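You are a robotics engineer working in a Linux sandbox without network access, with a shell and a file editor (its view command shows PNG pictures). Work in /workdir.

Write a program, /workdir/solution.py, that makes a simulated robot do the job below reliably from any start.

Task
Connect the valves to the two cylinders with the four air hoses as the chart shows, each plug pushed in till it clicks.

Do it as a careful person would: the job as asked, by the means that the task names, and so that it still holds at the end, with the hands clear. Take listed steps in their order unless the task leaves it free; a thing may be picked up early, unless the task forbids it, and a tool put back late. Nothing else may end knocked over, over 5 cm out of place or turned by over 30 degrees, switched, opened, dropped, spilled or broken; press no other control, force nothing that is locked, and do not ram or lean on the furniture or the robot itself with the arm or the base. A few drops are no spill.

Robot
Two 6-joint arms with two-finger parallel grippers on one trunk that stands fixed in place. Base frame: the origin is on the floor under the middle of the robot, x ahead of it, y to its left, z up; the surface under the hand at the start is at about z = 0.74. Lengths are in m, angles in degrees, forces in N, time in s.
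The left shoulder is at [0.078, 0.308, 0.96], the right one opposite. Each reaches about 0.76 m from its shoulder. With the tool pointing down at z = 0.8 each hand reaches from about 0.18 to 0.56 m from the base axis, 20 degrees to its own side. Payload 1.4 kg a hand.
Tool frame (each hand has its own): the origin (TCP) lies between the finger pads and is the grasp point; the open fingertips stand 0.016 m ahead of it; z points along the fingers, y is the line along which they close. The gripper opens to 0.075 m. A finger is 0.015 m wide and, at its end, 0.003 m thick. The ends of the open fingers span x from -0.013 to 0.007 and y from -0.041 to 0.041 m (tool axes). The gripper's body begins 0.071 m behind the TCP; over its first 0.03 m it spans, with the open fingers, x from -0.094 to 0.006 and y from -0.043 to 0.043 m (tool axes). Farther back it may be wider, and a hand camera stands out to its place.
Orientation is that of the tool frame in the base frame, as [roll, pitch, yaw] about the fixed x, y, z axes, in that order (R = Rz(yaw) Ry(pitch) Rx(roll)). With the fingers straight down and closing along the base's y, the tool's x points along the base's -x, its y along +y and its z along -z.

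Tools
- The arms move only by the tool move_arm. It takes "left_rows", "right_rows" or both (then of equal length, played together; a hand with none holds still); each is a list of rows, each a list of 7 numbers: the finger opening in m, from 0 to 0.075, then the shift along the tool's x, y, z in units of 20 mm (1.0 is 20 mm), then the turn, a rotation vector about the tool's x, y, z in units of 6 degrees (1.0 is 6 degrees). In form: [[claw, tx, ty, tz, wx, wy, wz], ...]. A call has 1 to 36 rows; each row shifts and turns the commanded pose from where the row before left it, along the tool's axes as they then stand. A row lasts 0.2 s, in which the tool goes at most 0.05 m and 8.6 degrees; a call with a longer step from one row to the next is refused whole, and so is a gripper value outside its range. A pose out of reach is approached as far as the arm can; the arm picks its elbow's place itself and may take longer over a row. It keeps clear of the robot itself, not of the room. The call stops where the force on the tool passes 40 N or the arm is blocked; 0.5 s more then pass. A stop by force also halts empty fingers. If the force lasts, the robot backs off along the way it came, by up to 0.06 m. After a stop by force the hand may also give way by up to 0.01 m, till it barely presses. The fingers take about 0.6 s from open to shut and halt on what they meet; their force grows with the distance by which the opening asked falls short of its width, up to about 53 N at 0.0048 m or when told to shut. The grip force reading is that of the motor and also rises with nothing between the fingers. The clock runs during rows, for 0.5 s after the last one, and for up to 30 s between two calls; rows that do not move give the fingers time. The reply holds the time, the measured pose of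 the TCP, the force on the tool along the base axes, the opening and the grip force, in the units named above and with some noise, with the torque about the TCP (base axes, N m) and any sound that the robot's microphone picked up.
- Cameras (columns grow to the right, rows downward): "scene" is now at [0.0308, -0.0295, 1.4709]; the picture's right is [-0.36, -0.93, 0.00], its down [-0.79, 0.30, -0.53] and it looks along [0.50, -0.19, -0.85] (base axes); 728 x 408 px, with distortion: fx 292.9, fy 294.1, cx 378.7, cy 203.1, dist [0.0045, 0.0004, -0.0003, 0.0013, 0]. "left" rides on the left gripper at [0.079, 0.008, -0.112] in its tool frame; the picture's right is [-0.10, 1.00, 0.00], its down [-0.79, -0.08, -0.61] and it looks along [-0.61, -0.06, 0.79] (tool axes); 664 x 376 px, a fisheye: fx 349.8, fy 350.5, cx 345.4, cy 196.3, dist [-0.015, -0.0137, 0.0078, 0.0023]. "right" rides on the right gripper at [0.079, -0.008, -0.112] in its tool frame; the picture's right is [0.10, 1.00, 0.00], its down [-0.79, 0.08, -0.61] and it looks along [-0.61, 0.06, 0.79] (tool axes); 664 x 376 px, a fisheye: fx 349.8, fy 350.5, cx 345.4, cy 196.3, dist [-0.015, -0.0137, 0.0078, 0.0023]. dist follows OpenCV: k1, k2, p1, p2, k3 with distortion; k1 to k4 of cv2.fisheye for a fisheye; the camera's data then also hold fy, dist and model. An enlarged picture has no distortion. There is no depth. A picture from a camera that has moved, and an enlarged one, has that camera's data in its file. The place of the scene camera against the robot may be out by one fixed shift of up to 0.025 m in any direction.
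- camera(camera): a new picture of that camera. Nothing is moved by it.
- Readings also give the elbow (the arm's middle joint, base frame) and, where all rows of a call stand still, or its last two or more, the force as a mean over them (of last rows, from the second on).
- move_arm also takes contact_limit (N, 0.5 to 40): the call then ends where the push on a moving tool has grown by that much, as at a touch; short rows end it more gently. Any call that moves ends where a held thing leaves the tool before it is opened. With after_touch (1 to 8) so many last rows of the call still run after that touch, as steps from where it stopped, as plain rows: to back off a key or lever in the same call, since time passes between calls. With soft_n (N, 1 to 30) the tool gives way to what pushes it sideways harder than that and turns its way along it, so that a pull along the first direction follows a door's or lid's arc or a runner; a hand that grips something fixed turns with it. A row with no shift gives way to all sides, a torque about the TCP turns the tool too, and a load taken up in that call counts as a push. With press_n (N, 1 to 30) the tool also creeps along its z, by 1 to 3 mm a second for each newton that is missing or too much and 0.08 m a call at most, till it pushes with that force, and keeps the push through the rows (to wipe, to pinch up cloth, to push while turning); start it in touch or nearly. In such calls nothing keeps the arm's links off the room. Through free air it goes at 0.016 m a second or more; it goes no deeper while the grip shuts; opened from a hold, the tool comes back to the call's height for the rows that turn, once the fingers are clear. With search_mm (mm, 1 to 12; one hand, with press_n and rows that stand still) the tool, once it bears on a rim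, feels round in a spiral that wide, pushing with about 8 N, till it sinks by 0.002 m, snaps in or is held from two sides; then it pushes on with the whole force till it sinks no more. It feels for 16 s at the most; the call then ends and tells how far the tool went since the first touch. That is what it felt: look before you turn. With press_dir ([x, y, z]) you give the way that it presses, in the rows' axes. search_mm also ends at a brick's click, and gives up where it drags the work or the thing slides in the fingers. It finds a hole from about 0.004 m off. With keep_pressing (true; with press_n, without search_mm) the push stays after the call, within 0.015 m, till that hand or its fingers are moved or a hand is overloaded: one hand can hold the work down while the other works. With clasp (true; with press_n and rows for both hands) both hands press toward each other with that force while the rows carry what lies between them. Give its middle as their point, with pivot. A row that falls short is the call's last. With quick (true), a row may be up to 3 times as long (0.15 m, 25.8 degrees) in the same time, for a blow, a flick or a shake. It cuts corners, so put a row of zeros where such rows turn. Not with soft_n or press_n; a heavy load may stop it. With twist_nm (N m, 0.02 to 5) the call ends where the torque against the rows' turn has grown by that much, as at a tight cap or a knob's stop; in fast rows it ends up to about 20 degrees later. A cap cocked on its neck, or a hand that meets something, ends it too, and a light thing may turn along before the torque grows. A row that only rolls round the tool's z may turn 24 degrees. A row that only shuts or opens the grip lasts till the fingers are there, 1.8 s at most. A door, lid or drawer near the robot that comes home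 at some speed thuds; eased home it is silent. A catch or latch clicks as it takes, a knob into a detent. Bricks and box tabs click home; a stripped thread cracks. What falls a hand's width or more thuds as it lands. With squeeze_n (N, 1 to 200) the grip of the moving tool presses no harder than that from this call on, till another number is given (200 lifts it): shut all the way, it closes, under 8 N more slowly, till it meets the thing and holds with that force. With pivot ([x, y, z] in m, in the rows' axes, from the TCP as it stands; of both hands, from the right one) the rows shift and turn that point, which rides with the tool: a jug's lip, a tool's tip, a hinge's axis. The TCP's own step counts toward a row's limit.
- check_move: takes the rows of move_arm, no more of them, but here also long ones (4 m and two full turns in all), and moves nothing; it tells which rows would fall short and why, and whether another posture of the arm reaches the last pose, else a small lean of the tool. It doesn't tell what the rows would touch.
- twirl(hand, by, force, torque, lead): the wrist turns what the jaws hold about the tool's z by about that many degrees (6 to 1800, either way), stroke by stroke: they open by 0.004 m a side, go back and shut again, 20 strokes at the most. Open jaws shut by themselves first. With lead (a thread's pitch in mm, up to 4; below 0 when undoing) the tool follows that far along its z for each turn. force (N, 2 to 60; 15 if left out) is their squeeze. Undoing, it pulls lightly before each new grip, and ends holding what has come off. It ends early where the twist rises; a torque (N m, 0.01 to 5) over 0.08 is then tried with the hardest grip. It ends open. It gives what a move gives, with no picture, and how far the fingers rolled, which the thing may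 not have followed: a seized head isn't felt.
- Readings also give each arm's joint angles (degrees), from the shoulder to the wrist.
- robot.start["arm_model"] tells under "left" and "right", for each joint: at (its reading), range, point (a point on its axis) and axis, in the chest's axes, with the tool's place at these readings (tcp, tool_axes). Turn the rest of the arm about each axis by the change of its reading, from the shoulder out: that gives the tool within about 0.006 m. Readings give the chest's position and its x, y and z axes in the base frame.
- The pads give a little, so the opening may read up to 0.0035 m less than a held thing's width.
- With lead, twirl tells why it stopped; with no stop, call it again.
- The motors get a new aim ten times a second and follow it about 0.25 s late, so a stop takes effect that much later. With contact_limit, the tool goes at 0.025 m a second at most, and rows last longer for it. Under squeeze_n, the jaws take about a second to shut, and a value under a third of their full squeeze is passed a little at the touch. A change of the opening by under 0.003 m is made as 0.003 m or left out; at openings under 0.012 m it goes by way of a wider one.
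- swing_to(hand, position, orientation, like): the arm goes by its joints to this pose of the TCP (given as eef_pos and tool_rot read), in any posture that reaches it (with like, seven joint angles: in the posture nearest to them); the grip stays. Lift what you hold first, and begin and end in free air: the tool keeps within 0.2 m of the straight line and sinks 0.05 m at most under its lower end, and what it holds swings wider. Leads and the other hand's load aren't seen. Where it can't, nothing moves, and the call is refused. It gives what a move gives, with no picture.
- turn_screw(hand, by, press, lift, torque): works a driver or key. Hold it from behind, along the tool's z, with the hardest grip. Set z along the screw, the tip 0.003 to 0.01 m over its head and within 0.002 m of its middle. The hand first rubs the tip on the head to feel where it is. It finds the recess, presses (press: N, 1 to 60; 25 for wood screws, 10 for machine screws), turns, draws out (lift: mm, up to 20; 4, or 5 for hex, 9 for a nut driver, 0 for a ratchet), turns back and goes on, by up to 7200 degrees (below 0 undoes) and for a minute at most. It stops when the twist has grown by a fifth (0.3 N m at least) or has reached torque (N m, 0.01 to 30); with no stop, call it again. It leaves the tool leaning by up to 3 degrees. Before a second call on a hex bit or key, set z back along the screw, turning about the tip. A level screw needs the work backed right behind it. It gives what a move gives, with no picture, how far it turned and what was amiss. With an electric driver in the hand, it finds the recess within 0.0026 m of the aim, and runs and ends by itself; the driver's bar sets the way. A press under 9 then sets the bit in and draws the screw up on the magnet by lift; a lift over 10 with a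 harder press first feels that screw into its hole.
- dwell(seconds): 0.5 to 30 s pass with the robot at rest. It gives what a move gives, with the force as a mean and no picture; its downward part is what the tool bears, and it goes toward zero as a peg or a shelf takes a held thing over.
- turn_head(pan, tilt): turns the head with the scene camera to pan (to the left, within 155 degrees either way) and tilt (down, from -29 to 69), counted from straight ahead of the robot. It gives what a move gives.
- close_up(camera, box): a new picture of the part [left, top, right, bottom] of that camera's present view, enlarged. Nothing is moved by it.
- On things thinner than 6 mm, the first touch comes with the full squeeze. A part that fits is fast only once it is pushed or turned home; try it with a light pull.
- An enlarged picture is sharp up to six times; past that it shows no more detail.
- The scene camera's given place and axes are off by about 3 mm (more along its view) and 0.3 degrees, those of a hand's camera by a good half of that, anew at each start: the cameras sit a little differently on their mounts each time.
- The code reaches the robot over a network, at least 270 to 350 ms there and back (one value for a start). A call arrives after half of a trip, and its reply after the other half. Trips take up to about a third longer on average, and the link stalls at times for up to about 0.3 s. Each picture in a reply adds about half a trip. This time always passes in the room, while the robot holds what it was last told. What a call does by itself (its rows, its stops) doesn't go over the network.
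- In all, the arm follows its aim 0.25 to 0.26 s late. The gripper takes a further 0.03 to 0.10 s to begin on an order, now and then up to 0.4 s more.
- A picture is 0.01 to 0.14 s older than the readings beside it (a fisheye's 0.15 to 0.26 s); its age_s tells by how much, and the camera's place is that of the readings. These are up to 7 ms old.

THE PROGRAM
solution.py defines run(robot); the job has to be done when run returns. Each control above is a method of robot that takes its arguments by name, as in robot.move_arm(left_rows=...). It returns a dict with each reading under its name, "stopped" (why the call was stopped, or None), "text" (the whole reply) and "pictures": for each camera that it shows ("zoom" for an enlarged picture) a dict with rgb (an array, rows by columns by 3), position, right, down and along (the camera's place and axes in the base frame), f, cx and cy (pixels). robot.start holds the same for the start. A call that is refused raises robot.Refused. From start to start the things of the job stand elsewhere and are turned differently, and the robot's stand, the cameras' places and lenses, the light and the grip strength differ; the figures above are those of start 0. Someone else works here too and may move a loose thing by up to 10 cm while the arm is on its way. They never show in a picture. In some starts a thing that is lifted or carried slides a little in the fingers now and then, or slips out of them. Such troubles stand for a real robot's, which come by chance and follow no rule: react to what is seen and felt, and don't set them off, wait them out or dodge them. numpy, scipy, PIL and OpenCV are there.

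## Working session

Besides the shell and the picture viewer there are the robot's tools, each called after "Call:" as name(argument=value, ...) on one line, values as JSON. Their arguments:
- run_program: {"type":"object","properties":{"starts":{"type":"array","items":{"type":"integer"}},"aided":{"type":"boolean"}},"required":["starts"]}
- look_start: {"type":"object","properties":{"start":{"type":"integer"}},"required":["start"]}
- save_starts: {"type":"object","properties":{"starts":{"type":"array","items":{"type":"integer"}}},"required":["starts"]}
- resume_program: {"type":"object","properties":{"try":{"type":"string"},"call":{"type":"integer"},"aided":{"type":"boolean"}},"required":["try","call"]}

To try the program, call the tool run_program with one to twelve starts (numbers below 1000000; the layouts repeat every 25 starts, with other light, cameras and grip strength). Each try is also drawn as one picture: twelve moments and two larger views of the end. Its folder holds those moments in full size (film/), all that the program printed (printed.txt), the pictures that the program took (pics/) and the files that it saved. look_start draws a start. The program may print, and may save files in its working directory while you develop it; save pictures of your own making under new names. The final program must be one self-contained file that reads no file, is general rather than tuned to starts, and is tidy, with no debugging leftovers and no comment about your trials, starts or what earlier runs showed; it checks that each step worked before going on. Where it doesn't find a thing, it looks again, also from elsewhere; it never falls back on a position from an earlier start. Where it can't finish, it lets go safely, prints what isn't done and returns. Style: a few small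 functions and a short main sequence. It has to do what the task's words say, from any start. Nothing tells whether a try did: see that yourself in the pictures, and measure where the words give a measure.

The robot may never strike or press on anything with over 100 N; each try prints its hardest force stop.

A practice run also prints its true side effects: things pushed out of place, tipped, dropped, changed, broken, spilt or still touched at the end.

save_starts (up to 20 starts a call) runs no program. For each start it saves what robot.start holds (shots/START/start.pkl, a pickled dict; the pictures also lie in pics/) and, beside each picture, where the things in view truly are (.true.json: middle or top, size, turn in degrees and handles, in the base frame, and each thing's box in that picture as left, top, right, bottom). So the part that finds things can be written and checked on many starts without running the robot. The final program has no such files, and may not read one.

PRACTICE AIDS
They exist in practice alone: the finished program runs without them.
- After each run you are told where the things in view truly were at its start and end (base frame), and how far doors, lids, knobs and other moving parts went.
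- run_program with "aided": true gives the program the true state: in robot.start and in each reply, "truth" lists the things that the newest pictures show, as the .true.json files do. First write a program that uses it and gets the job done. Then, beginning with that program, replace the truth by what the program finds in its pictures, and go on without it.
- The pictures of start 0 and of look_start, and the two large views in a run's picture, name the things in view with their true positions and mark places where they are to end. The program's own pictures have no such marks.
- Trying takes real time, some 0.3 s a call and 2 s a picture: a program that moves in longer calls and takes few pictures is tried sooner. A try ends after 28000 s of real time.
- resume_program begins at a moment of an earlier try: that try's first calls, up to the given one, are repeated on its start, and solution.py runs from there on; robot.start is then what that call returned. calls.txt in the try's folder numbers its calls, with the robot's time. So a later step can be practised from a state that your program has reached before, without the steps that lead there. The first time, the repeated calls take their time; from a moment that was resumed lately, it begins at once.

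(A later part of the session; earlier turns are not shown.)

```bash
cd /workdir && cat src/b_vision.py
```

```text
# ---------------------------------------------------------------- pictures

class View:
    """An enlarged picture, scaled so that the table is white, with its camera in a frame."""

    def __init__(self, picture, origin=np.eye(4)):
        self.eye = apply(inv(origin), picture["position"])
        self.axes = np.array([picture["right"], picture["down"], picture["along"]]) @ origin[:3, :3]
        self.f, self.centre = picture["f"], np.array([picture["cx"], picture["cy"]]) - 0.5
        rgb = cv2.GaussianBlur(picture["rgb"].astype(np.float32), (0, 0), 0.7) + 1
        least = rgb.min(2)
        self.rgb = rgb / np.median(rgb[least >= np.percentile(least, 70)], 0)
        self.grey = self.rgb.min(2)         # plugs of every colour are dark in it

    def project(self, points):
        seen = (points - self.eye) @ self.axes.T
        return self.f * seen[..., :2] / seen[..., 2:] + self.centre

    def on_level(self, pixels, z):
        rays = np.c_[(pixels - self.centre) / self.f, np.ones(len(pixels))] @ self.axes
        return self.eye + rays * (z - self.eye[2]) / rays[:, 2:]

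    def scale(self, point):
        """Pixels for each metre at this point."""
        return self.f / ((point - self.eye) @ self.axes[2])

    def farther(self, pose, by):
        return shifted(pose, by * unit(pose[:3, 3] - self.eye))

    def across(self, reach, step):
        """A grid of shifts in the picture's plane."""
        return grid(span(reach, step), span(reach, step)) @ self.axes[:2]

    def mask(self, colour):
        red, green, blue = np.moveaxis(self.rgb + 0.03, 2, 0)
        if colour == "blue":
            return (blue > 1.6 * red) & (blue > 1.3 * green)
        if colour == "red":
            return (red > 1.7 * green) & (red > 1.7 * blue)
        if colour == "yellow":
            return (green > 1.5 * blue) & (red > green) & (red < 1.6 * green)
        top = self.rgb.max(2)
        return (top < 0.42) & (top + 0.03 < 1.45 * (self.grey + 0.03))


def sample(image, pixels, outside=np.nan):
    flat = pixels.reshape(-1, pixels.shape[-2], 2).astype(np.float32)
    values = cv2.remap(image.astype(np.float32), flat, None, cv2.INTER_LINEAR, borderValue=outside)
    return values.reshape(pixels.shape[:-1])


def edge_field(image, blur):
    """The direction from dark to light at each pixel, fading where there is no edge."""
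    slopes = np.array(np.gradient(cv2.GaussianBlur(np.float32(image), (0, 0), blur))[::-1]) * blur
    return slopes / np.sqrt((slopes ** 2).sum(0) + 0.03 ** 2)


def search_outline(view, field, outline, poses, shifts):
    """Each pose, shifted so that the outline lies best on the edges, and its score; best first."""
    found = []
    for pose in poses:
        points, normals = outline(view, pose)
        keep = np.linspace(0, len(points) - 1, min(len(points), 200)).astype(int)
        pixels = view.project(apply(pose, points[keep]) + shifts[:, None])
        scores = sum(sample(field[k], pixels, 0) * normals[keep, k] for k in (0, 1)).clip(0).mean(1)
        found.append((shifted(pose, shifts[scores.argmax()]), scores.max()))
    return sorted(found, key=lambda match: -match[1])


def find_edges(view, pixels, normals, reach):
    """Along each normal, the offset and the strength of the best step from dark to light."""
    offsets = span(max(reach, 2.5), 0.5)
    lines = pixels[:, None] + offsets[:, None] * normals[:, None]
    along = normals[:, None, ::-1] * [1, -1]
    profile = np.mean([sample(view.grey, lines + k * along) for k in (-1.5, 0, 1.5)], 0)
    slope = np.nan_to_num(ndimage.gaussian_filter1d(profile, 2, axis=1, order=1, mode="nearest"))
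    before, at, after = slope[:, :-2], slope[:, 1:-1], slope[:, 2:]
    peaks = np.where((at > before) & (at >= after), at, 0).clip(0)
    nearness = 1 - 0.6 * np.abs(offsets[1:-1]) / offsets[-1]
    pick = np.arange(len(pixels)), (np.sqrt(peaks) * nearness).argmax(1)
    fraction = 0.5 * (before - after)[pick] / np.minimum((before + after - 2 * at)[pick], -1e-9)
    strength = peaks[pick] / (np.nan_to_num(profile[:, 1:-1][pick]) + 0.15)
    return offsets[1:-1][pick[1]] + 0.5 * fraction.clip(-1, 1), (strength / 0.015 - 0.4).clip(0, 1)


def fit_outline(view, outline, pose, doubt, reaches, prior=None):
    """Fits a pose so that the outline lies on the picture's edges; also counts the hits.

    doubt is how far the prior may be off along and about its own axes (m, degrees).
    """
    prior = pose if prior is None else prior
    pull = np.diag(np.r_[doubt[:3], np.radians(doubt[3:])] ** -2.0)
    scale = view.scale(pose[:3, 3])
    for reach in reaches:
        points, normals = outline(view, pose)

        def across(p):
            return (view.project(apply(p, points)) * normals).sum(1)

        offsets, strength = find_edges(view, view.project(apply(pose, points)), normals,
                                       reach * scale)
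        edges, spread = across(pose) + offsets, max(0.7, 0.25 * reach * scale)
        for _ in range(4):
            miss = edges - across(pose)
            slopes = np.array([across(nudged(pose, 1e-5 * e)) - across(pose)
                               for e in np.eye(6)]) / 1e-5
            weighted = slopes * strength / (1 + (miss / spread) ** 2) / (2 * spread) ** 2
            pose = nudged(pose, np.linalg.solve(weighted @ slopes.T + pull,
                                                weighted @ miss + pull @ step_between(pose, prior)))
    return pose, (strength * np.exp(-0.5 * (miss / spread) ** 2)).sum()


def along_contour(view, pose, corners, spacing):
    """Points along a closed convex contour, with their outward normals in the picture."""
    pixels = view.project(apply(pose, corners))
    sides = np.roll(pixels, -1, 0) - pixels
    lengths = norm(sides, axis=1) + 1e-9
    normals = sides[:, ::-1] * [1, -1] / lengths[:, None]
    normals *= np.sign(cv2.contourArea(pixels.astype(np.float32), True))
    step = spacing * view.scale(apply(pose, corners[0]))
    places = np.interp(np.arange(step / 2, lengths.sum(), step), np.r_[0, lengths.cumsum()],
                       np.arange(len(corners) + 1))
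    side, share = places.astype(int), (places % 1)[:, None]
    return corners[side] * (1 - share) + np.roll(corners, -1, 0)[side] * share, normals[side]


def best(fits):
    return max(fits, key=lambda fit: fit[1])


# ---------------------------------------------------------------- seeing the rig

def rig_outline(origin):
    """The edges of the holes and labels, for a frame with this origin in the rig's."""
    def outline(view, pose):
        (w1, z0, z1), (w2, x0, x1) = FRONT_LABEL, TOP_LABEL
        shapes = [(ring(0, HOLE_R, 24) + [0, 0, PORT_Z], 0.0008, 1),
                  ([(BLOCK_X, -w1, z0), (BLOCK_X, w1, z0), (BLOCK_X, w1, z1), (BLOCK_X, -w1, z1)],
                   0.0015, -1),
                  ([(x0, -w2, BLOCK_Z), (x0, w2, BLOCK_Z), (x1, w2, BLOCK_Z), (x1, -w2, BLOCK_Z)],
                   0.0015, -1)]
        points, normals = [], []
        for y, (corners, spacing, light) in itertools.product(PORT_Y.values(), shapes):
            p, n = along_contour(view, pose, np.add(corners, [0, y, 0]) - origin, spacing)
            points.append(p)
            normals.append(light * n)
        points, normals = np.vstack(points), np.vstack(normals)
        in_sight = np.isfinite(sample(view.grey, view.project(apply(pose, points))))
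        return points[in_sight], normals[in_sight]
    return outline


def find_rig(view):
    """The rig's pose as the head camera sees it, from the row of white labels on its top."""
    width, x0, x1 = TOP_LABEL
    size = 2 * int(0.004 * view.scale(np.array([0.5, 0, TABLE_Z]))) + 1
    plain = cv2.morphologyEx(view.grey, cv2.MORPH_CLOSE, np.ones((size, size)))
    lettered = cv2.GaussianBlur((plain - view.grey) * plain.clip(0, 1), (0, 0), size / 2)
    labels = np.array([((x0 + x1) / 2, y, BLOCK_Z) for y in PORT_Y.values()])
    around = np.array([(0, 0, 0), (0, 2 * width, 0), (0, -2 * width, 0), (x1 - x0, 0, 0)])
    points, weights = (labels[:, None] + around).reshape(-1, 3), np.tile([3, -1, -1, -1], len(labels))

    def match(pose, shifts):
        scores = sample(lettered, view.project(apply(pose, points) + shifts[:, None]), 0) @ weights
        return shifted(pose, shifts[scores.argmax()]), scores.max()

    rig, _ = best(match(frame((0.5, 0, TABLE_Z + z), yaw), grid(span(0.12, 0.004), span(0.22, 0.004), [0]))
                  for yaw, z in grid(span(15, 1.5), span(0.02, 0.02)))
    rig, _ = best(match(view.farther(rig, by) @ frame(yaw=yaw), view.across(0.006, 0.001))
                  for yaw, by in grid(span(1.5, 0.3), span(0.025, 0.005)))
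    return fit_outline(view, rig_outline(np.zeros(3)), rig, (0.01, 0.01, 0.02, 0.01, 0.01, 2),
                       (0.004, 0.003, 0.002))


def fit_port(view, name, guess, doubt, reach=0.005):
    return fit_outline(view, rig_outline(port_pose(name)[:3, 3]), guess, np.repeat(doubt, 3),
                       reach * np.array([1, 1, 0.8, 0.6, 0.4, 0.2]))


def find_port(view, name, guess, reach, turn):
    """The pose of a port that is within this reach and turn of the guess, from the whole row."""
    field = edge_field(view.grey, 0.0015 * view.scale(guess[:3, 3]))
    poses = [view.farther(guess, by) @ frame(yaw=yaw, roll=roll)
             for by, yaw, roll in grid(span(0.6 * reach, 0.2 * reach), span(turn, 3), span(turn, 2))]
    found = search_outline(view, field, rig_outline(port_pose(name)[:3, 3]), poses,
                           view.across(reach, 0.002))
    return best(fit_port(view, name, pose, (reach / 2, turn / 2)) for pose, _ in found[:8])


# ---------------------------------------------------------------- seeing a plug

def facing(view, pose):
    """In a plug's frame: the ways toward the camera and sideways, and the view's slant."""
    eye = apply(inv(pose), view.eye)
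    toward = unit(eye * [0, 1, 1])
    return toward, np.cross([1, 0, 0], toward), eye[0] / norm(eye[1:])


def near_arc(view, pose, corners, half_width):
    toward, sideways, _ = facing(view, pose)
    points, normals = along_contour(view, pose, corners, 0.0004)
    keep = (points @ toward > 0) & (np.abs(points @ sideways) < half_width)
    ahead = np.diff(view.project(apply(pose, [(0, 0, 0), (BODY_X, 0, 0)])), axis=0)
    return points[keep], (normals * np.sign(normals @ ahead.T))[keep]


def joined(parts):
    return tuple(np.vstack(each) for each in zip(*parts))


def colour_outline(view, pose):
    """The edge of a plug's coloured part: its body, and its image in the back of the nut."""
    rings = np.vstack([ring(TAIL_X, TAIL_R, 32), ring(-BODY_X, BODY_R, 48), ring(BODY_X, BODY_R, 48)])
    hull = cv2.convexHull(view.project(apply(pose, rings)).astype(np.float32), returnPoints=False)
    points, normals = along_contour(view, pose, rings[hull.ravel()], 0.0006)
    _, sideways, slant = facing(view, pose)
    keep = (points[:, 0] < BODY_X - 0.001 - 0.005 * abs(slant)) & (np.abs(points @ sideways) > TAIL_R)
    return joined([(points[keep], normals[keep]), near_arc(view, pose, ring(BODY_X, NUT_R, 6), 0.0065)])


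def plug_outline(view, pose):
    """That edge, and those of cone, nut and tip, which may be light on either side."""
    slant = facing(view, pose)[2]
    arcs = [(ring(-BODY_X, BODY_R, 48), 0.0065), (ring(NUT_X, NUT_R, 6), 0.0065)]
    arcs += [(ring(TAIL_X, TAIL_R, 32), 0.0045)] * int(slant < 0)
    arcs += [(ring(TIP_X - 0.0012, STEM_R, 32), 0.002)] * int(-2.1 < slant < -1)
    points, normals = joined(near_arc(view, pose, *arc) for arc in arcs)
    return joined([colour_outline(view, pose), (points, normals), (points, -normals)])


def held_outline(view, pose):
    """The same without the body's sides, which lie against the fingers."""
    points, normals = plug_outline(view, pose)
    keep = np.abs(points @ facing(view, pose)[1]) < BODY_R - 0.001
    return points[keep], normals[keep]


def fit_plug(view, outline, poses, doubt):
    return best(fit_outline(view, outline, pose, doubt, (0.001, 0.001, 0.0006, 0.0004, 0.0004))
                for pose in poses)


def find_loose_plug(view, colour, guess, reach):
    poses = [view.farther(guess, by) @ frame(yaw=yaw, pitch=pitch) for by, yaw, pitch
             in grid(span(0.6 * reach, 0.008), span(900 * reach, 6), (-7, 0, 7, 14))]
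    field = edge_field(-0.1 * view.mask(colour), 0.001 * view.scale(guess[:3, 3]))
    found = search_outline(view, field, colour_outline, poses, view.across(reach, 0.0015))
    poses = [pose @ frame(roll=roll) for pose, _ in found[:8] for roll in NUT_ROLLS]
    pose, hits = fit_plug(view, plug_outline, poses, (0.02, 0.02, 0.02, 20, 8, 10))
    return frame(pose[:3, 3], *angles(pose)[:2]), hits


def find_held_plug(view, guess):
    poses = [view.farther(guess, by) @ frame(pitch=pitch, roll=roll)
             for by, pitch, roll in grid(span(0.005, 0.005), range(-36, 15, 2), NUT_ROLLS)]
    field = edge_field(np.sqrt(view.grey), 0.0002 * view.scale(guess[:3, 3]))
    shifts = grid(span(0.004, 0.0005), span(0.009, 0.0004)) @ view.axes[:2]
    poses = [pose for pose, _ in search_outline(view, field, held_outline, poses, shifts)[:12]]
    pose, hits = fit_plug(view, held_outline, poses, (0.005, 0.005, 0.005, 30, 10, 1.5))
    return pose @ frame(roll=-angles(inv(guess) @ pose)[2]), hits


# ---------------------------------------------------------------- seeing the chart

def read_chart(view):
    """The two ports of each colour, from the eight lines that leave the chart's row of ports."""
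    paper = cv2.morphologyEx(np.uint8(view.grey > 0.75), cv2.MORPH_CLOSE, np.ones((1, 15)))
    inks = np.select([view.mask(colour) for colour in COLOURS], [1, 2, 3, 4]) * paper
    height, width = inks.shape
    columns, votes = np.arange(width), collections.Counter()
    for row, slope in grid(np.arange(0, height, 3), span(0.24, 0.02)):
        line = inks[np.clip(row + slope * (columns - width / 2), 0, height - 1).astype(int), columns]
        runs = tuple(run[0] for run in np.split(line, np.flatnonzero(np.diff(line)) + 1)
                     if run[0] and len(run) > 2)
        if len(runs) == 8 and len(set(runs[2:6])) == len(set(runs[:2] + runs[6:])) == 4:
            votes[runs] += 1
    if not votes:
        return {}
    runs = votes.most_common(1)[0][0]
    return {colour: [port for port, ink in zip(PORT_Y, runs) if COLOURS[ink - 1] == colour]
            for colour in COLOURS}
```

```bash
cd /workdir && cat src/c_arm.py src/d_table.py
```

```text
# ---------------------------------------------------------------- the arms

class Setback(Exception):
    """A step didn't work; the table is looked at anew before anything else is tried."""


def require(condition, otherwise):
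    if not condition:
        raise Setback(otherwise)


def close_up(robot, camera, direction, times):
    """An enlarged picture round a direction that is given in the camera's axes."""
    lens = robot.start["pictures"][camera]
    off_axis = np.arctan2(norm(direction[:2]), direction[2])
    radius = lens["f"] * (off_axis if lens.get("model") == "fisheye" else np.tan(off_axis))
    size = np.array(lens["rgb"].shape[1::-1])
    half = size / times / 2
    middle = np.clip([lens["cx"], lens["cy"]] + radius * unit(direction[:2]), half, size - half)
    box = [int(round(edge)) for edge in (*(middle - half), *(middle + half))]
    return robot.close_up(camera=camera, box=box)["pictures"]["zoom"]


def tool(position, yaw=0.0, tilt=0.0):
    """The hand with its fingers down, heading along yaw, the fingertips tilted ahead."""
    return frame(position, yaw, 180 - tilt)


def heading(hand):
    return np.degrees(np.arctan2(-hand[0, 1], hand[1, 1]))


class Arm:
    """One arm. Its methods take and give poses in the frame `origin`, the rig's once it is known."""

    def __init__(self, robot, side):
        self.robot, self.side, self.sign = robot, side, 1 if side == "left" else -1
        self.origin, self.clicked = np.eye(4), False
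        self.skew = np.eye(4)       # how the rig seems turned to this hand's camera
        self.read(robot.start)
        self.aim, self.opening = self.reading, OPEN
        self.camera = View(robot.start["pictures"][side], self.reading)
        model = robot.start["arm_model"][side]
        self.chest = from_axes(robot.start["chest position"], robot.start["chest axes"])
        self.hand = from_axes(model["tcp"], model["tool_axes"])
        real = np.any(model["axis"], axis=1)
        self.axes, self.pivots = np.array(model["axis"])[real], np.array(model["point"])[real]
        self.zero, self.limits = np.radians(model["at"])[real], np.radians(model["range"])[real]

    def read(self, reply):
        self.reading = frame(reply[self.side + "_eef_pos"], *reply[self.side + "_tool_rot"][::-1])
        self.gap = reply[self.side + "_finger_gap"]
        self.force = np.array(reply[self.side + "_wrist_force"])  #D
        self.clicked |= bool(re.search("heard:.*(snap|click)", reply["text"]))

    @property
    def holding(self):
        return self.opening == 0 and self.gap > 0.002

    @property
    def pose(self):
        return inv(self.origin) @ self.reading

    def forward(self, joints):
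        """The hand's pose at these joint angles, and its Jacobian."""
        link, axes, pivots = inv(self.origin) @ self.chest, [], []
        for axis, pivot, angle in zip(self.axes, self.pivots, joints - self.zero):
            axes.append(link[:3, :3] @ axis)
            pivots.append(apply(link, pivot))
            turn = cv2.Rodrigues(axis * angle)[0]
            link = link @ from_axes(pivot - turn @ pivot, turn.T)
        hand = link @ self.hand
        return hand, np.hstack([np.cross(axes, hand[:3, 3] - pivots), axes]).T

    def joints(self, hand):
        """The joint angles for this pose, or None if it isn't well within reach."""
        joints = np.radians([0, 30, 100, 45, 90, 0])
        for _ in range(15):
            now, jacobian = self.forward(joints)
            miss = (step_between(now, hand).reshape(2, 3) @ now[:3, :3].T).ravel()
            if np.abs(miss).max() < 1e-4:
                spare = np.degrees(np.minimum(joints - self.limits[:, 0], self.limits[:, 1] - joints))
                return joints if (spare > JOINT_SPARE).all() else None
            step = jacobian.T @ np.linalg.solve(jacobian @ jacobian.T + 1e-4 * np.eye(6), miss)
            joints += step * min(1, 0.7 / np.abs(step).max())
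        return None

    def reaches(self, hand):
        clear_of_trunk = apply(self.origin @ hand, self.camera.eye)[0] > 0.20
        return clear_of_trunk and self.joints(hand) is not None

    def pushing(self, hand, force):
        """The aim at which the soft joints keep this pose while they push with this force."""
        joints = self.joints(hand)
        require(joints is not None, f"the {self.side} arm can't reach the port")
        return self.forward(joints + force @ self.forward(joints)[1][:3] / STIFFNESS)[0]

    def move(self, *poses, speed=0.15, opening=None, rest=0, may_stop=False, **options):
        """Goes through these poses, and tells whether it got to the end."""
        self.opening = self.opening if opening is None else opening
        steps = []
        for pose in poses:
            whole = step_between(self.aim, self.origin @ pose)
            count = max(1, int(np.ceil(max(norm(whole[:3]) / speed / 0.2, norm(whole[3:]) / 0.12))))
            way = [nudged(self.aim, whole * k / count) for k in range(count + 1)]
            steps += [step_between(a, b) for a, b in zip(way, way[1:])]
            self.aim = way[-1]
        rows = [[self.opening, *(step / ROW_UNITS).tolist()] for step in steps + [np.zeros(6)] * rest]
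        for first in range(0, len(rows), 36):
            reply = self.robot.move_arm(**{self.side + "_rows": rows[first:first + 36]}, **options)
            self.read(reply)
            if reply["stopped"] or "out of reach" in reply["text"]:
                self.aim = self.reading
                require(may_stop, f"the {self.side} arm: {reply['stopped'] or 'out of reach'}")
                return False
        return True

    def settle(self):
        """In free air: drops the error that stops have left in the record of the aim."""
        self.aim = self.reading

    def release(self, opening=OPEN):
        self.move(opening=opening, rest=1, may_stop=True)
        self.settle()

    def look(self, point, times):
        direction = self.camera.axes @ (apply(inv(self.pose), point) - self.camera.eye)
        return View(close_up(self.robot, self.side, direction, times), self.origin)

    def travel(self, goal, height, **options):
        """Goes up to a height, across, and down to the goal; the wrist turns by way of ahead."""
        start, end = (shifted(p, (0, 0, max(0, height - p[2, 3]))) for p in (self.pose, goal))
        middle = tool((start + end)[:3, 3] / 2, (heading(start) + heading(end)) / 2,
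                      np.degrees(np.arcsin(-(start + end)[2, 0] / 2)))
        return self.move(start, middle, end, goal, **options)

    def park(self):
        """Goes aside, out of the head camera's view."""
        aside = inv(self.origin) @ tool((0.2, self.sign * 0.56, 1.0))
        if norm(step_between(self.pose, aside)[:3]) > 0.02:
            self.travel(aside, SAFE_Z, speed=0.2, opening=max(self.opening, 0.025))
            self.settle()


# ---------------------------------------------------------------- seeing the table

def from_above(views, ahead):
    """Joins pictures from the head camera into one that looks straight down, a pixel a mm."""
    eye, width, height = views[0].eye, 1400, round(1000 * (ahead + 0.3))
    above = {"position": eye, "right": (0, -1, 0), "down": (-1, 0, 0), "along": (0, 0, -1),
             "f": 1000 * eye[2], "cx": width / 2 - 1000 * eye[1], "cy": 1000 * (ahead - eye[0])}
    pixels = grid(np.arange(height), np.arange(width))[:, ::-1]
    points = View({**above, "rgb": np.ones((1, 1, 3))}).on_level(pixels, 0).reshape(height, width, 3)
    layers = np.array([np.dstack([sample(view.rgb[..., k], view.project(points)) for k in range(3)])
                       for view in views])
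    return View({**above, "rgb": 200 * np.ma.masked_invalid(layers).mean(0).filled(0.6)})


def smoothed(mask):
    return ndimage.binary_closing(ndimage.binary_opening(mask), iterations=2)


def larger_than(mask, area):
    labels, _ = ndimage.label(mask, np.ones((3, 3)))
    return mask & (np.bincount(labels.ravel()) > area)[labels]


def filled_hull(shape, pixels):
    return cv2.fillConvexPoly(np.zeros(shape, np.uint8), cv2.convexHull(np.int32(pixels)), 1) > 0


def trace(points, start):
    """A line through the points of a hose, from near this start to the farthest bit that is seen."""
    cells = np.unique(np.round(points / 0.004), axis=0) * 0.004
    nodes = np.array([points[near].mean(0) for near in cKDTree(points).query_ball_point(cells, 0.01)])
    apart = distance.cdist(nodes, nodes)
    costs = np.where(apart < HIDDEN, apart * np.maximum(1, apart / 0.008) + 1e-6, 0)
    far, before = csgraph.dijkstra(costs, indices=norm(nodes - start, axis=1).argmin(),
                                   return_predecessors=True)
    path = [np.nan_to_num(far, posinf=-1).argmax()]
    while before[path[-1]] >= 0:
        path.append(before[path[-1]])
    return nodes[path[::-1]]


class Table:
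    """The hoses on the table, in the rig's frame, as the head camera sees them."""

    def __init__(self, views, ahead=0.16):
        self.view = view = from_above(views, ahead)
        shape = view.grey.shape
        white = ndimage.binary_opening(view.grey > 0.7, iterations=8)
        top = filled_hull(shape, np.argwhere(larger_than(white, 15000))[:, ::-1])
        for box in RIG_BOXES:
            top &= ~filled_hull(shape, view.project(grid(*box)))
        top = ndimage.binary_erosion(top, iterations=4)
        self.edge = self.points(top)[:, 0].min()
        self.masks = {colour: smoothed(view.mask(colour)) for colour in COLOURS}
        self.hoses = {colour: self.find_hose(colour, top) for colour in COLOURS}
        self.plugs = {colour: self.find_plugs(self.hoses[colour]) for colour in COLOURS}

    def find_hose(self, colour, top):
        """The largest group of patches of this colour that lie near each other."""
        mask = larger_than(self.masks[colour] & top, 90)
        if colour == "black":       # shadows have no core as dark as this
            mask = ndimage.binary_propagation(larger_than(mask & (self.view.grey < 0.33), 30), mask=mask)
        groups, _ = ndimage.label(ndimage.distance_transform_edt(~mask) < 500 * HIDDEN)
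        return mask & (groups == np.bincount(groups[mask], minlength=1).argmax())

    def find_plugs(self, mask):
        """The poses of the plugs that lie loose."""
        view, plugs = self.view, []
        field = edge_field(-0.1 * mask, 1.2)
        thick = ndimage.distance_transform_edt(mask) > 5.5
        labels, count = ndimage.label(thick & ~larger_than(thick, 1000))
        for label in range(1, count + 1):
            places = self.points(labels == label, LYING_Z)
            poses = [frame(places.mean(0), yaw) for yaw in range(0, 360, 5)]
            pose, score = search_outline(view, field, colour_outline, poses, places - places.mean(0))[0]
            seated = view.project(np.array([(-NUT_X, y, PORT_Z) for y in PORT_Y.values()]))
            if score > 0.47 and norm(seated - view.project(pose[:3, 3]), axis=1).min() > 12:
                plugs.append(pose)
        return plugs

    def points(self, mask, height=HOSE_R):
        return self.view.on_level(np.argwhere(mask)[:, ::-1], height)

    def ports(self, colour):
        """The ports that have a plug of this colour in them."""
        body = grid(np.arange(-0.029, -0.018, 0.002), span(0.004, 0.002), [PORT_Z])
        return {name for name, y in PORT_Y.items()
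                if sample(self.masks[colour], self.view.project(body + (0, y, 0))).mean() > 0.6}

    def cover(self, upper, lower):
        """The largest share of a gap in one hose's picture that is filled by another hose."""
        labels, count = ndimage.label(larger_than(self.masks[lower], 60))
        pieces = [np.argwhere(labels == label + 1)[:, ::-1] for label in range(count)]
        over, shares = ndimage.binary_dilation(self.hoses[upper]), [0]
        for one, other in itertools.combinations(pieces, 2):
            apart, nearest = cKDTree(other).query(one)
            if apart.min() < 70:
                gap = np.linspace(one[apart.argmin()], other[nearest[apart.argmin()]])
                shares.append(sample(over, gap).mean())
        return max(shares)

    def order(self):
        """The colours in an order in which no hose is drawn out from under another."""
        order = list(COLOURS)
        for early, late in itertools.combinations(COLOURS, 2):
            if self.cover(late, early) > max(0.55, self.cover(early, late)):
                order.remove(early)
                order.insert(order.index(late) + 1, early)
        log("order", order)  #D
        return order

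    def loose_end(self, colour, side, anchor):
        """A hose's leading plug (None if it isn't seen), and points along the hose from there."""
        points, plugs = self.points(self.hoses[colour]), self.plugs[colour]
        require(len(points), "it is not in sight")
        trailing = np.array([1, 0.7 * side, 0])
        if not anchor:
            plugs = [plug for plug in plugs if plug[:3, 3] @ trailing < min(points @ trailing) + 0.1]
        if plugs:
            plug = min(plugs, key=lambda plug: plug[:3, 3] @ trailing)
            return plug, trace(points, plug[:3, 3])
        other_end = (-0.04, PORT_Y[anchor], 0) if anchor else points[np.argmax(points @ trailing)]
        return None, trace(points, other_end)[::-1]

    def room(self, colour):
        """A function that tells how far some points are from the rig and the other hoses."""
        metal = grid(np.arange(BODY_X, TIP_X, 0.002), span(BODY_R, 0.002), [0])
        others = [other for other in COLOURS if other != colour]
        taken = [self.points(self.hoses[other]) for other in others]
        taken += [apply(plug, metal) for other in others for plug in self.plugs[other]]
        taken += [grid(np.arange(0, 0.07, 0.005), np.arange(*RIG_BOXES[0, 1], 0.005), [0])]
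        tree = cKDTree(np.vstack(taken)[:, :2])
        return lambda points: tree.query(points[:, :2])[0].min()
```

```bash
cd /workdir && cat src/e_handling.py src/f_job.py src/z_debug.py
```

```text
# ---------------------------------------------------------------- handling a plug

# Grips: the hand's pose in the plug's frame. Only the first one can push a plug in.
GRIP = tool((-0.011, 0, 0.012), 0, 25)
OTHER_GRIPS = [tool((0.001, 0, 0.012), 180, 15), tool((0.001, 0, 0.012), 180, 27),
               tool((0.000, 0, 0.012), 180, 0), tool((-0.010, 0, 0.012), 0, 10),
               *(frame(roll=lean) @ tool((0.001, 0, 0.012), 180, 20) for lean in (-15, 15))]
TIP = frame((TIP_X, 0, 0))
FINGER_PRINTS = grid(span(0.009, 0.003), [-0.020, -0.015, -0.010, 0.010, 0.015, 0.020], [0])


def grasp(arm, hand, leeway):
    """Lowers the hand to this pose, eases off if the fingers stand on the table, and shuts them."""
    above = raised(hand, 0.004 + leeway)
    arm.move(above, speed=0.06)
    aim = shifted(hand, above[:3, 3] - arm.pose[:3, 3])
    arm.move(aim, speed=0.04)
    short = max(0, arm.pose[2, 3] - hand[2, 3])
    log("  down", show(inv(hand) @ arm.pose), round(short * 1000, 1), arm.force)  #D
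    require(short < 0.006 + leeway, "the fingers stand on something")
    arm.move(raised(aim, short), opening=0, rest=4)
    log("  gap", arm.gap, arm.force)  #D


def pick_plug(arm, colour, plug, grip, room):
    opening = OPEN if room(apply(plug, FINGER_PRINTS)) > 0.003 else 0.025
    covered = room(apply(plug, [(NUT_X, 0, 0), (TIP_X, 0, 0)])) < 0.015
    hand = plug @ grip
    arm.travel(raised(hand, 0.04), SAFE_Z, opening=OPEN)
    for times, reach in ((3, 0.03), (4, 0.008)):
        plug, hits = find_loose_plug(arm.look(plug[:3, 3], times), colour, plug, reach)
        log("  loose", show(plug), round(hits))  #D
        require(hits > 65, f"the {colour} plug is not where it was")
        yaw, pitch, _ = angles(plug)
        hand = frame(plug[:3, 3], yaw, np.clip(pitch, -7, 15)) @ grip
        arm.move(raised(hand, 0.015), speed=0.06, opening=opening)
    grasp(arm, hand, 0)
    if arm.gap > 0.016 and grip is GRIP:        # on the nut
        arm.move(opening=opening, rest=1)
        grasp(arm, shifted(hand, -0.004 * plug[:3, 0]), 0)
    require(0.013 < arm.gap < 0.016, f"the fingers didn't close on the {colour} plug's body")
    if covered:     # draw the tip out from under the rig or another hose before it is lifted
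        arm.move(shifted(hand, (*-0.03 * plug[:2, 0], 0.004)), speed=0.06)
        log("  backed out")  #D


def pick_hose(arm, hand):
    arm.travel(raised(hand, 0.03), SAFE_Z, opening=OPEN)
    grasp(arm, hand, 0.012)
    require(0.002 < arm.gap < 0.008, "the fingers didn't close on the hose")


def carry(arm, hand):
    """Draws the hose along, low over the table; stops if it catches."""
    arrived = arm.travel(hand, CARRY_Z, contact_limit=SNAG_N, may_stop=True)
    require(arm.holding, "it slipped out of the fingers")
    require(arrived, "it is caught on something and isn't forced")


def set_down(arm):
    arm.move(raised(arm.pose, LYING_Z + 0.011 - arm.pose[2, 3]), contact_limit=5, may_stop=True)
    arm.release()


def see_tip(arm, tip):
    """Where the held plug's tip is in the hand's frame, and the view that showed it."""
    plug = arm.pose @ tip @ inv(TIP)
    view = arm.look(apply(plug, (0.03, 0, 0.005)), 3.6)
    plug, hits = find_held_plug(view, plug)
    log("  held", show(GRIP @ inv(arm.pose) @ plug), round(hits), arm.gap)  #D
    require(hits > 60, "the plug can't be seen in the fingers")
    return inv(arm.pose) @ plug @ TIP, view


def creep(arm, port, tip, depths, lead):
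    """Advances the tip along the port's axis. lead, which offsets friction and drag, is learnt."""
    for depth in depths + depths[-1:] * 3:
        goal = port @ frame((depth, 0, 0)) @ inv(tip)
        arm.move(nudged(goal, lead), speed=0.04)
        log("    creep", depth, show(inv(port) @ arm.pose @ tip), (lead[:3] * 1000).round(1))  #D
        lead = lead + 0.5 * step_between(arm.pose, goal)
        if depth == depths[-1] and norm((inv(port) @ arm.pose @ tip)[1:3, 3]) < 0.0013:
            break
    return lead


def push(arm, aim, force):
    """Builds up a push along the ports and eases it off again."""
    shares = (0.25, 0.5, 0.75, 1, 1, 1, 1, 0.5, 0)
    if not arm.move(*[arm.pushing(aim, np.array([force * share, 0, 0])) for share in shares],
                    speed=0.12, soft_n=30, may_stop=True):
        arm.move(aim)
    require(arm.gap > 0.01, "the plug left the fingers")


def plug_in(arm, name):
    """Lines the held plug up with a port, pushes it till it clicks and tries it with a light pull."""
    port, tip = port_pose(name) @ arm.skew, inv(GRIP) @ TIP
    carry(arm, port @ frame((-0.03, 0, 0.022)) @ inv(tip))
    port, hits = find_port(arm.look(port[:3, 3], 1.3), name, port, 0.022, 3)
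    log("  port", name, show(inv(port_pose(name)) @ port), round(hits))  #D
    require(hits > 150, f"port {name} can't be seen")
    tip, _ = see_tip(arm, tip)
    for force, up in ((24, 0), (27, 0.0015), (30, -0.0015)):
        lead = creep(arm, port, tip, (-0.021, -0.016, -0.011), np.zeros(6))
        port, hits = fit_port(arm.look(port[:3, 3], 1.3), name, port, (0.003, 0.5))
        log("  port", name, show(inv(port_pose(name)) @ port), round(hits))  #D
        tip, view = see_tip(arm, tip)
        port, hits = fit_port(view, name, port, (0.0005, 0.1), 0.002)
        log("  port", name, show(inv(port_pose(name)) @ port), round(hits))  #D
        lead = creep(arm, raised(port, up), tip, (-0.008, -0.005, -0.002), lead)

        def aim(depth):
            return nudged(port @ frame((depth, 0, up)) @ inv(tip), lead)

        def depth():
            return (inv(port) @ arm.pose @ tip)[0, 3]

        arm.clicked = False
        arm.move(aim(0.010), speed=0.015)
        log("  touch", show(inv(port) @ arm.pose @ tip), arm.force)  #D
        push(arm, aim(0.018), 13)
        log("  13 N", show(inv(port) @ arm.pose @ tip), arm.force, arm.clicked)  #D
        if not arm.clicked and depth() > 0.007:
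            push(arm, aim(0.018), force)
            log("  push", force, show(inv(port) @ arm.pose @ tip), arm.force, arm.clicked)  #D
        if arm.clicked:
            home = depth()
            arm.move(arm.pushing(aim(home), np.array([-PULL_N, 0, 0])), speed=0.04)
            log("  pull", show(inv(port) @ arm.pose @ tip), arm.force)  #D
            if depth() > home - 0.011:
                arm.move(aim(home - 0.002), speed=0.04)
                arm.release(0.028)
                arm.move(shifted(arm.pose, (-0.01, 0, 0.04)), speed=0.06)
                return
        arm.look(apply(arm.pose @ tip, (0, 0, 0.005)), 3.6)  #D
        draw_out(arm)
    raise Setback(f"the plug didn't click into port {name}")


def draw_out(arm):
    """Takes a plug that hasn't clicked straight out of its port."""
    start = arm.pose
    arm.move(arm.pushing(shifted(start, (-0.02, 0, 0)), np.array([-PULL_N, 0, 0])), speed=0.04)
    log("  draw out", show(inv(start) @ arm.pose), arm.force)  #D
    if arm.pose[0, 3] > start[0, 3] - 0.016:
        arm.move(start, speed=0.04)
        arm.release(0.028)
        raise Setback("the plug sticks in its port")
    arm.settle()


# ---------------------------------------------------------------- the job

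# Points on the fingers, the gripper's body and the camera, in the hand's frame.
HAND_SHAPE = np.vstack(
    [grid(np.linspace(-0.006 - 0.7 * back, 0.007, 5), np.array([-1, 0, 1]) * (0.019 + 0.25 * back), [0.014 - back])
     for back in np.arange(0, 0.085, 0.01)]
    + [grid(np.linspace(-0.094, 0.006, 6), span(0.043, 0.0215), [-0.071]),
       grid([0.065, 0.095], span(0.025, 0.025), [-0.10, -0.13])])
HOSE_GRIPS = [tool((0, 0, 0.008), yaw, tilt) for tilt in (10, 30) for yaw in (180, 0)]

# The end of a hose that is to go into a port. anchor is the port that holds its other end, if any;
# side is 1 if the hose trails to its left, else -1; room tells the distance from the other hoses;
# with aside, it is only to be laid out of the way for now.
End = collections.namedtuple("End", "colour port anchor side room aside")


def clearance(hand, plugged):
    """How far the hand is from the rig and from the plugs in these ports."""
    boxes = np.array([*RIG_BOXES, *(SEATED_BOX + port_pose(name)[:3, 3:] for name in plugged)])
    points = apply(hand, HAND_SHAPE)[:, None]
    outside = np.maximum(boxes[..., 0] - points, points - boxes[..., 1]).clip(0)
    return norm(outside, axis=2).min()


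class Job:
    def __init__(self, robot):
        self.robot = robot
        self.arms = [Arm(robot, "left"), Arm(robot, "right")]
        self.rig = np.eye(4)        # as the head camera sees it
        self.head = None
        self.chart = {}
        self.plugged = set()

    def turn_head(self, pan, tilt):
        self.robot.turn_head(pan=pan, tilt=tilt)
        self.head = self.robot.camera(camera="scene")["pictures"]["scene"]

    def look(self, point, width):
        """A view from the head that is so wide at this point."""
        whole = View(self.head, self.rig)
        times = whole.grey.shape[1] / (width * whole.scale(np.array(point)))
        return View(close_up(self.robot, "scene", whole.axes @ (point - whole.eye), times), self.rig)

    def survey(self):
        """Finds the rig and reads the chart; then each hand finds the rig for itself."""
        for arm in self.arms:
            arm.park()
        for pan, tilt in ((0, 55), (8, 50), (-8, 50)):
            self.turn_head(pan, tilt)
            self.rig = np.eye(4)
            self.rig, hits = find_rig(self.look((0.52, 0, TABLE_Z), 1.2))
            log("rig", show(self.rig), round(hits))  #D
            self.chart = read_chart(self.look((0.25, 0, 0.15), 0.75)) if hits > 300 else {}
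            if self.chart:
                break
        require(self.chart, "the rig or the chart can't be made out")
        for arm, name in zip(self.arms, "BC"):
            arm.origin, port = self.rig, port_pose(name)
            for back in (0.08, 0.11, 0.06):
                arm.travel(tool((-back, 0.9 * port[1, 3], SAFE_Z - 0.02), 0, 25), SAFE_Z)
                seen, hits = find_port(arm.look(port[:3, 3], 1.3), name, port, 0.045, 6)
                log(arm.side, show(inv(port) @ seen), round(hits))  #D
                if hits > 300:
                    arm.origin = arm.origin @ frame(arm.pose[:3, 3] - apply(port @ inv(seen), arm.pose[:3, 3]))
                    arm.skew = frame((0, 0, 0), *angles(seen))
                    break
            arm.park()
            require(hits > 300, f"the {arm.side} hand's camera can't make out the ports")

    def see_table(self):
        table = Table([self.look((-0.07, y, 0), 0.78) for y in (0.28, -0.28)])
        save_table(table)  #D
        return table

    def order(self):
        places = grid([0, 0.18], [0.36, -0.36], [0])
        return Table([self.look(place, 0.45) for place in places], ahead=0.34).order()

    def arms_for(self, port):
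        """The arms that can plug into a port, the nearer one first."""
        hand = port_pose(port) @ inv(TIP) @ GRIP
        return sorted((arm for arm in self.arms if arm.reaches(shifted(hand, (0.02, 0, 0.01)))),
                      key=lambda arm: -arm.sign * (arm.origin @ hand)[1, 3])

    def grips(self, plug, port, grips):
        """The arms and grips that can take a plug as it lies, the best first."""
        arms = self.arms_for(port)
        arms += [arm for arm in self.arms if arm not in arms]
        grips = sorted(grips, key=lambda grip: -min(clearance(plug @ grip, self.plugged), 0.008))
        return ((arm, grip) for grip in grips for arm in arms
                if clearance(plug @ grip, self.plugged) > 0.002
                and all(arm.reaches(raised(plug @ frame(yaw=yaw) @ grip, height))
                        for yaw, height in ((-8, 0), (8, 0), (0, SAFE_Z - 0.02))))

    def lay_out(self, end, arm, grip, behind=0.0):
        """Lays the held end down in a free place, turned so that the next grip gets further.

        behind is how far behind the plug the hose is held.
        """
        taker = self.arms_for(end.port)[0] if grip is GRIP else arm
        beside = np.array([-0.09 + 0.8 * behind, end.side * 0.38])
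        if end.anchor:
            x, y, turn = -0.12, PORT_Y[end.anchor] - end.side * (0.27 - behind), 45
        elif end.aside or behind and 0.03 < norm(arm.pose[:2, 3] - beside) < 0.2:
            x, y, turn = *beside, 150
        elif grip is GRIP:      # for the other arm
            x, y, turn = -0.075, -end.side * 0.02, 20
        else:
            x, y, turn = -0.165, end.side * behind, 120
        area = np.vstack([FINGER_PRINTS, grid(np.linspace(-0.03, behind + TIP_X, 6), [0], [0])])

        def cost(place):
            return (norm(place[:2, 3] - (x, y))
                    + abs(end.side * angles(place)[0] + turn) / 1000
                    - 5 * min(end.room(apply(place, area)), 0.02))

        def possible(place):
            apart = norm(place[:2, 3] - (-NUT_X, PORT_Y[end.anchor])) if end.anchor else None
            return ((not apart or abs(apart + 0.8 * behind - HOSE_SPAN) < 0.02)
                    and clearance(place @ grip, self.plugged) > 0.008
                    and all(arm.reaches(raised(place @ grip, height)) for height in (0, 0.1))
                    and (turn > 120 or taker.reaches(place @ GRIP)))

        places = [frame((x + dx, y + dy, LYING_Z), -end.side * yaw) for dx, dy, yaw
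                  in grid(span(0.06, 0.015), span(0.16, 0.01), range(10, 170, 10)) if x + dx > -0.19]
        place = next(filter(possible, sorted(places, key=cost)), None)
        require(place is not None, "there is no place to lay the plug")
        log("  lay", show(place), round(end.room(apply(place, area)), 3))  #D
        carry(arm, raised(place @ grip, 0.02))
        set_down(arm)

    def fetch(self, end, path):
        """Draws a plug that can't be gripped into the open by its hose."""
        along = np.r_[0, norm(np.diff(path, axis=0), axis=1).cumsum()]
        holds = []
        for behind in np.arange(0.04, min(along[-1] - 0.01, 0.22), 0.01):
            front, here, back = interp1d(along, path, axis=0)(behind + span(0.01, 0.01))
            hold = frame((*here[:2], LYING_Z), np.degrees(np.arctan2(*(front - back)[1::-1])))
            holds.append((behind - 10 * min(end.room(apply(hold, FINGER_PRINTS)), 0.012), behind, hold))
        for _, behind, hold in sorted(holds, key=lambda each: each[0]):
            for arm, grip in self.grips(hold, end.port, HOSE_GRIPS):
                log("fetch", end.colour, arm.side, show(hold), behind)  #D
                pick_hose(arm, raised(hold @ grip, -0.006))
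                return self.lay_out(end, arm, grip, behind)
        raise Setback("it can't be gripped")

    def rake(self, end, path):
        """Brings a plug that hangs over the table's edge back up: its hose slides round a finger."""
        y, way = PORT_Y[end.anchor], -end.side
        start = path[np.abs(path[:, 0] + 0.15).argmin()]
        leaning = frame(roll=way * 25) @ tool((0, 0, 0), 0, 10)
        hands = [frame(position, -way * yaw) @ leaning for position, yaw in (
            ((*start[:2], 0.03), 0), ((-0.165, start[1] + way * 0.05, 0.035), 10),
            ((-0.16, y + way * 0.2, 0.045), 25), ((-0.11, y + way * 0.28, 0.045), 25),
            ((-0.11, y + way * 0.3, SAFE_Z), 25))]
        arm = next((arm for arm in self.arms if all(map(arm.reaches, hands))), None)
        require(arm, "its plug hangs out of reach")
        log("rake", end.colour, arm.side, start)  #D
        arm.travel(hands[0], SAFE_Z, opening=0.04)
        arm.move(*hands[1:], contact_limit=SNAG_N + 4)

    def bring_to_port(self, end, arm):
        """The first plug goes a little past its port, which draws the second one into the open."""
        try:
            if not end.anchor:
                y = 1.15 * end.side * min(end.side * PORT_Y[end.port], 0)
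                ways = (frame((x, y - end.side * past, CARRY_Z - 0.012), -end.side * 35) @ GRIP
                        for past in (0.04, 0, -0.04) for x in (-0.1, -0.14))
                carry(arm, next(filter(arm.reaches, ways), arm.pose))
            plug_in(arm, end.port)
            self.plugged.add(end.port)
        finally:
            if arm.holding:
                self.lay_out(end, arm, GRIP)

    def advance(self, table, end, by_hose):
        """One step with this end of a hose: lays it where it is easier to take, or plugs it in."""
        if end.port in table.ports(end.colour) and not by_hose:
            arm = self.arms_for(end.port)[0]
            pick_plug(arm, end.colour, port_pose(end.port) @ frame((-0.025, 0, 0)), GRIP, end.room)
            draw_out(arm)
            return self.bring_to_port(end, arm)
        plug, path = table.loose_end(end.colour, end.side, end.anchor)
        ways = [] if by_hose or plug is None else self.grips(plug, end.port, [GRIP, *OTHER_GRIPS])
        for arm, grip in ways:
            log("pick", end.colour, arm.side, show(plug), "fwd" if grip is GRIP else show(grip), "for", end.port)  #D
            pick_plug(arm, end.colour, plug, grip, end.room)
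            if grip is GRIP and arm in self.arms_for(end.port) and not end.aside:
                return self.bring_to_port(end, arm)
            return self.lay_out(end, arm, grip)
        hangs = end.anchor and plug is None and path[0, 0] < table.edge + 0.015
        return self.rake(end, path) if hangs else self.fetch(end, path)

    def clear_hands(self):
        for arm in self.arms:
            for _ in range(3):
                try:
                    if arm.holding:
                        set_down(arm)
                    arm.park()
                    break
                except Setback as setback:
                    print(setback)
                    arm.release()

    def next_end(self, table, colour, aside=False):
        """A hose goes first into the port that is farther from the side where it lies."""
        side = table.points(table.hoses[colour])[:, 1].sum()
        port, other = sorted(self.chart[colour],
                             key=lambda name: (name in self.plugged, side * PORT_Y[name]))
        return End(colour, port, other if other in self.plugged else None,
                   np.sign(PORT_Y[other] - PORT_Y[port]), table.room(colour), aside)

    def in_the_way(self, table, colour):
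        """Once a hose is drawn to the front: the end of another that it would shut in, if any."""
        if (table.points(table.hoses[colour])[:, 0] > 0.13).any():
            return None
        for other, name in itertools.product(COLOURS, self.chart[colour]):
            near = [norm(plug[:2, 3] - (-0.04, PORT_Y[name])) < 0.05 for plug in table.plugs[other]]
            if any(near) and other != colour and self.plugged.isdisjoint(self.chart[other]):
                return self.next_end(table, other, aside=True)
        return None

    def connect(self, colour):
        """Works on a hose step by step, with a look at the table before each, till both ends are in."""
        ports, setbacks = set(self.chart[colour]), 0
        for _ in range(18):
            table = self.see_table()
            self.plugged -= ports - table.ports(colour)
            if ports <= self.plugged or setbacks > 4:
                return
            end = not setbacks and self.in_the_way(table, colour) or self.next_end(table, colour)
            try:
                self.advance(table, end, by_hose=setbacks in (2, 4))
                setbacks = 0
            except Setback as setback:
                print(f"The {end.colour} hose: {setback}.")
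                setbacks += 1
            self.clear_hands()


def run(robot):
    robot = Counted(robot)  #D
    job = Job(robot)
    try:
        job.survey()
        for colour in job.order() * 2:      # the second round checks the first and makes up for it
            job.connect(colour)
    except Setback as setback:
        print(setback)
    empty = [port for port in PORT_Y if port not in job.plugged]
    print(f"Not done: no hose in port {', '.join(empty)}." if empty else "All eight plugs clicked in.")


np.set_printoptions(precision=4,suppress=True,linewidth=200)
CALLS=[0]
def show(p): return f"{(p[:3,3]*1000).round(1)} {angles(p).round(1)}"
def log(*a):
    import builtins
    with open('log.txt','a') as f: builtins.print(f'{CALLS[0]:3d}',*a,file=f)
def print(*a):
    import builtins
    log('!!',*a);builtins.print(CALLS[0],*a)
class Counted:
    def __init__(s,r): s.r=r;s.start=r.start;s.Refused=r.Refused
    def __getattr__(s,n):
        def f(**k):
            CALLS[0]+=1
            r=getattr(s.r,n)(**k)
            odd=[l for l in r['text'].split('\n') if not l.startswith(('left','right','chest','head','t:','stops so far'))]
            if odd and n=='move_arm': log('     >>',odd,r['left_wrist_force'],r['right_wrist_force'])
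            return r
        return f
def save_table(t):
    im=np.ascontiguousarray((t.view.rgb.clip(0,1.27)**0.7*200).astype(np.uint8))
    for c in COLOURS:
        cv2.drawContours(im,cv2.findContours(np.uint8(t.hoses[c]),cv2.RETR_LIST,cv2.CHAIN_APPROX_NONE)[0],-1,dict(blue=(0,255,255),black=(0,160,0),yellow=(255,255,0),red=(255,0,0))[c])
        for p in t.plugs[c]:
            a,b=t.view.project(apply(p,[(0,0,0),(0.035,0,0)])).astype(int);cv2.line(im,a,b,(255,0,255),2)
    cv2.imwrite(f'table_{CALLS[0]:04d}.jpg',im[...,::-1])
def _rec(name):
    import pickle
    fn=globals()[name]
    def g(view,*a):
        r=fn(view,*a)
        d=dict(view.__dict__);d['rgb']=cv2.imencode('.png',(d['rgb']*128).clip(0,255).round().astype(np.uint8))[1];del d['grey']
        pickle.dump((d,a,r),open(f'rec_{CALLS[0]:04d}_{name}.pkl','wb'));return r
    globals()[name]=g
for _n in('find_loose_plug','find_held_plug','find_port'):_rec(_n)
```

```bash
cd /workdir && ls runs | tail -30
```

```text
031_start117
031_start118
031_start119
031_start122
031_start142
031_start143
032_start104
032_start106
032_start109
032_start113
032_start115
032_start120
032_start124
032_start127
032_start136
032_start137
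032_start167
032_start168
033_start100
033_start101
033_start105
033_start107
033_start108
033_start114
033_start123
033_start134
033_start138
033_start145
033_start152
033_start193
```

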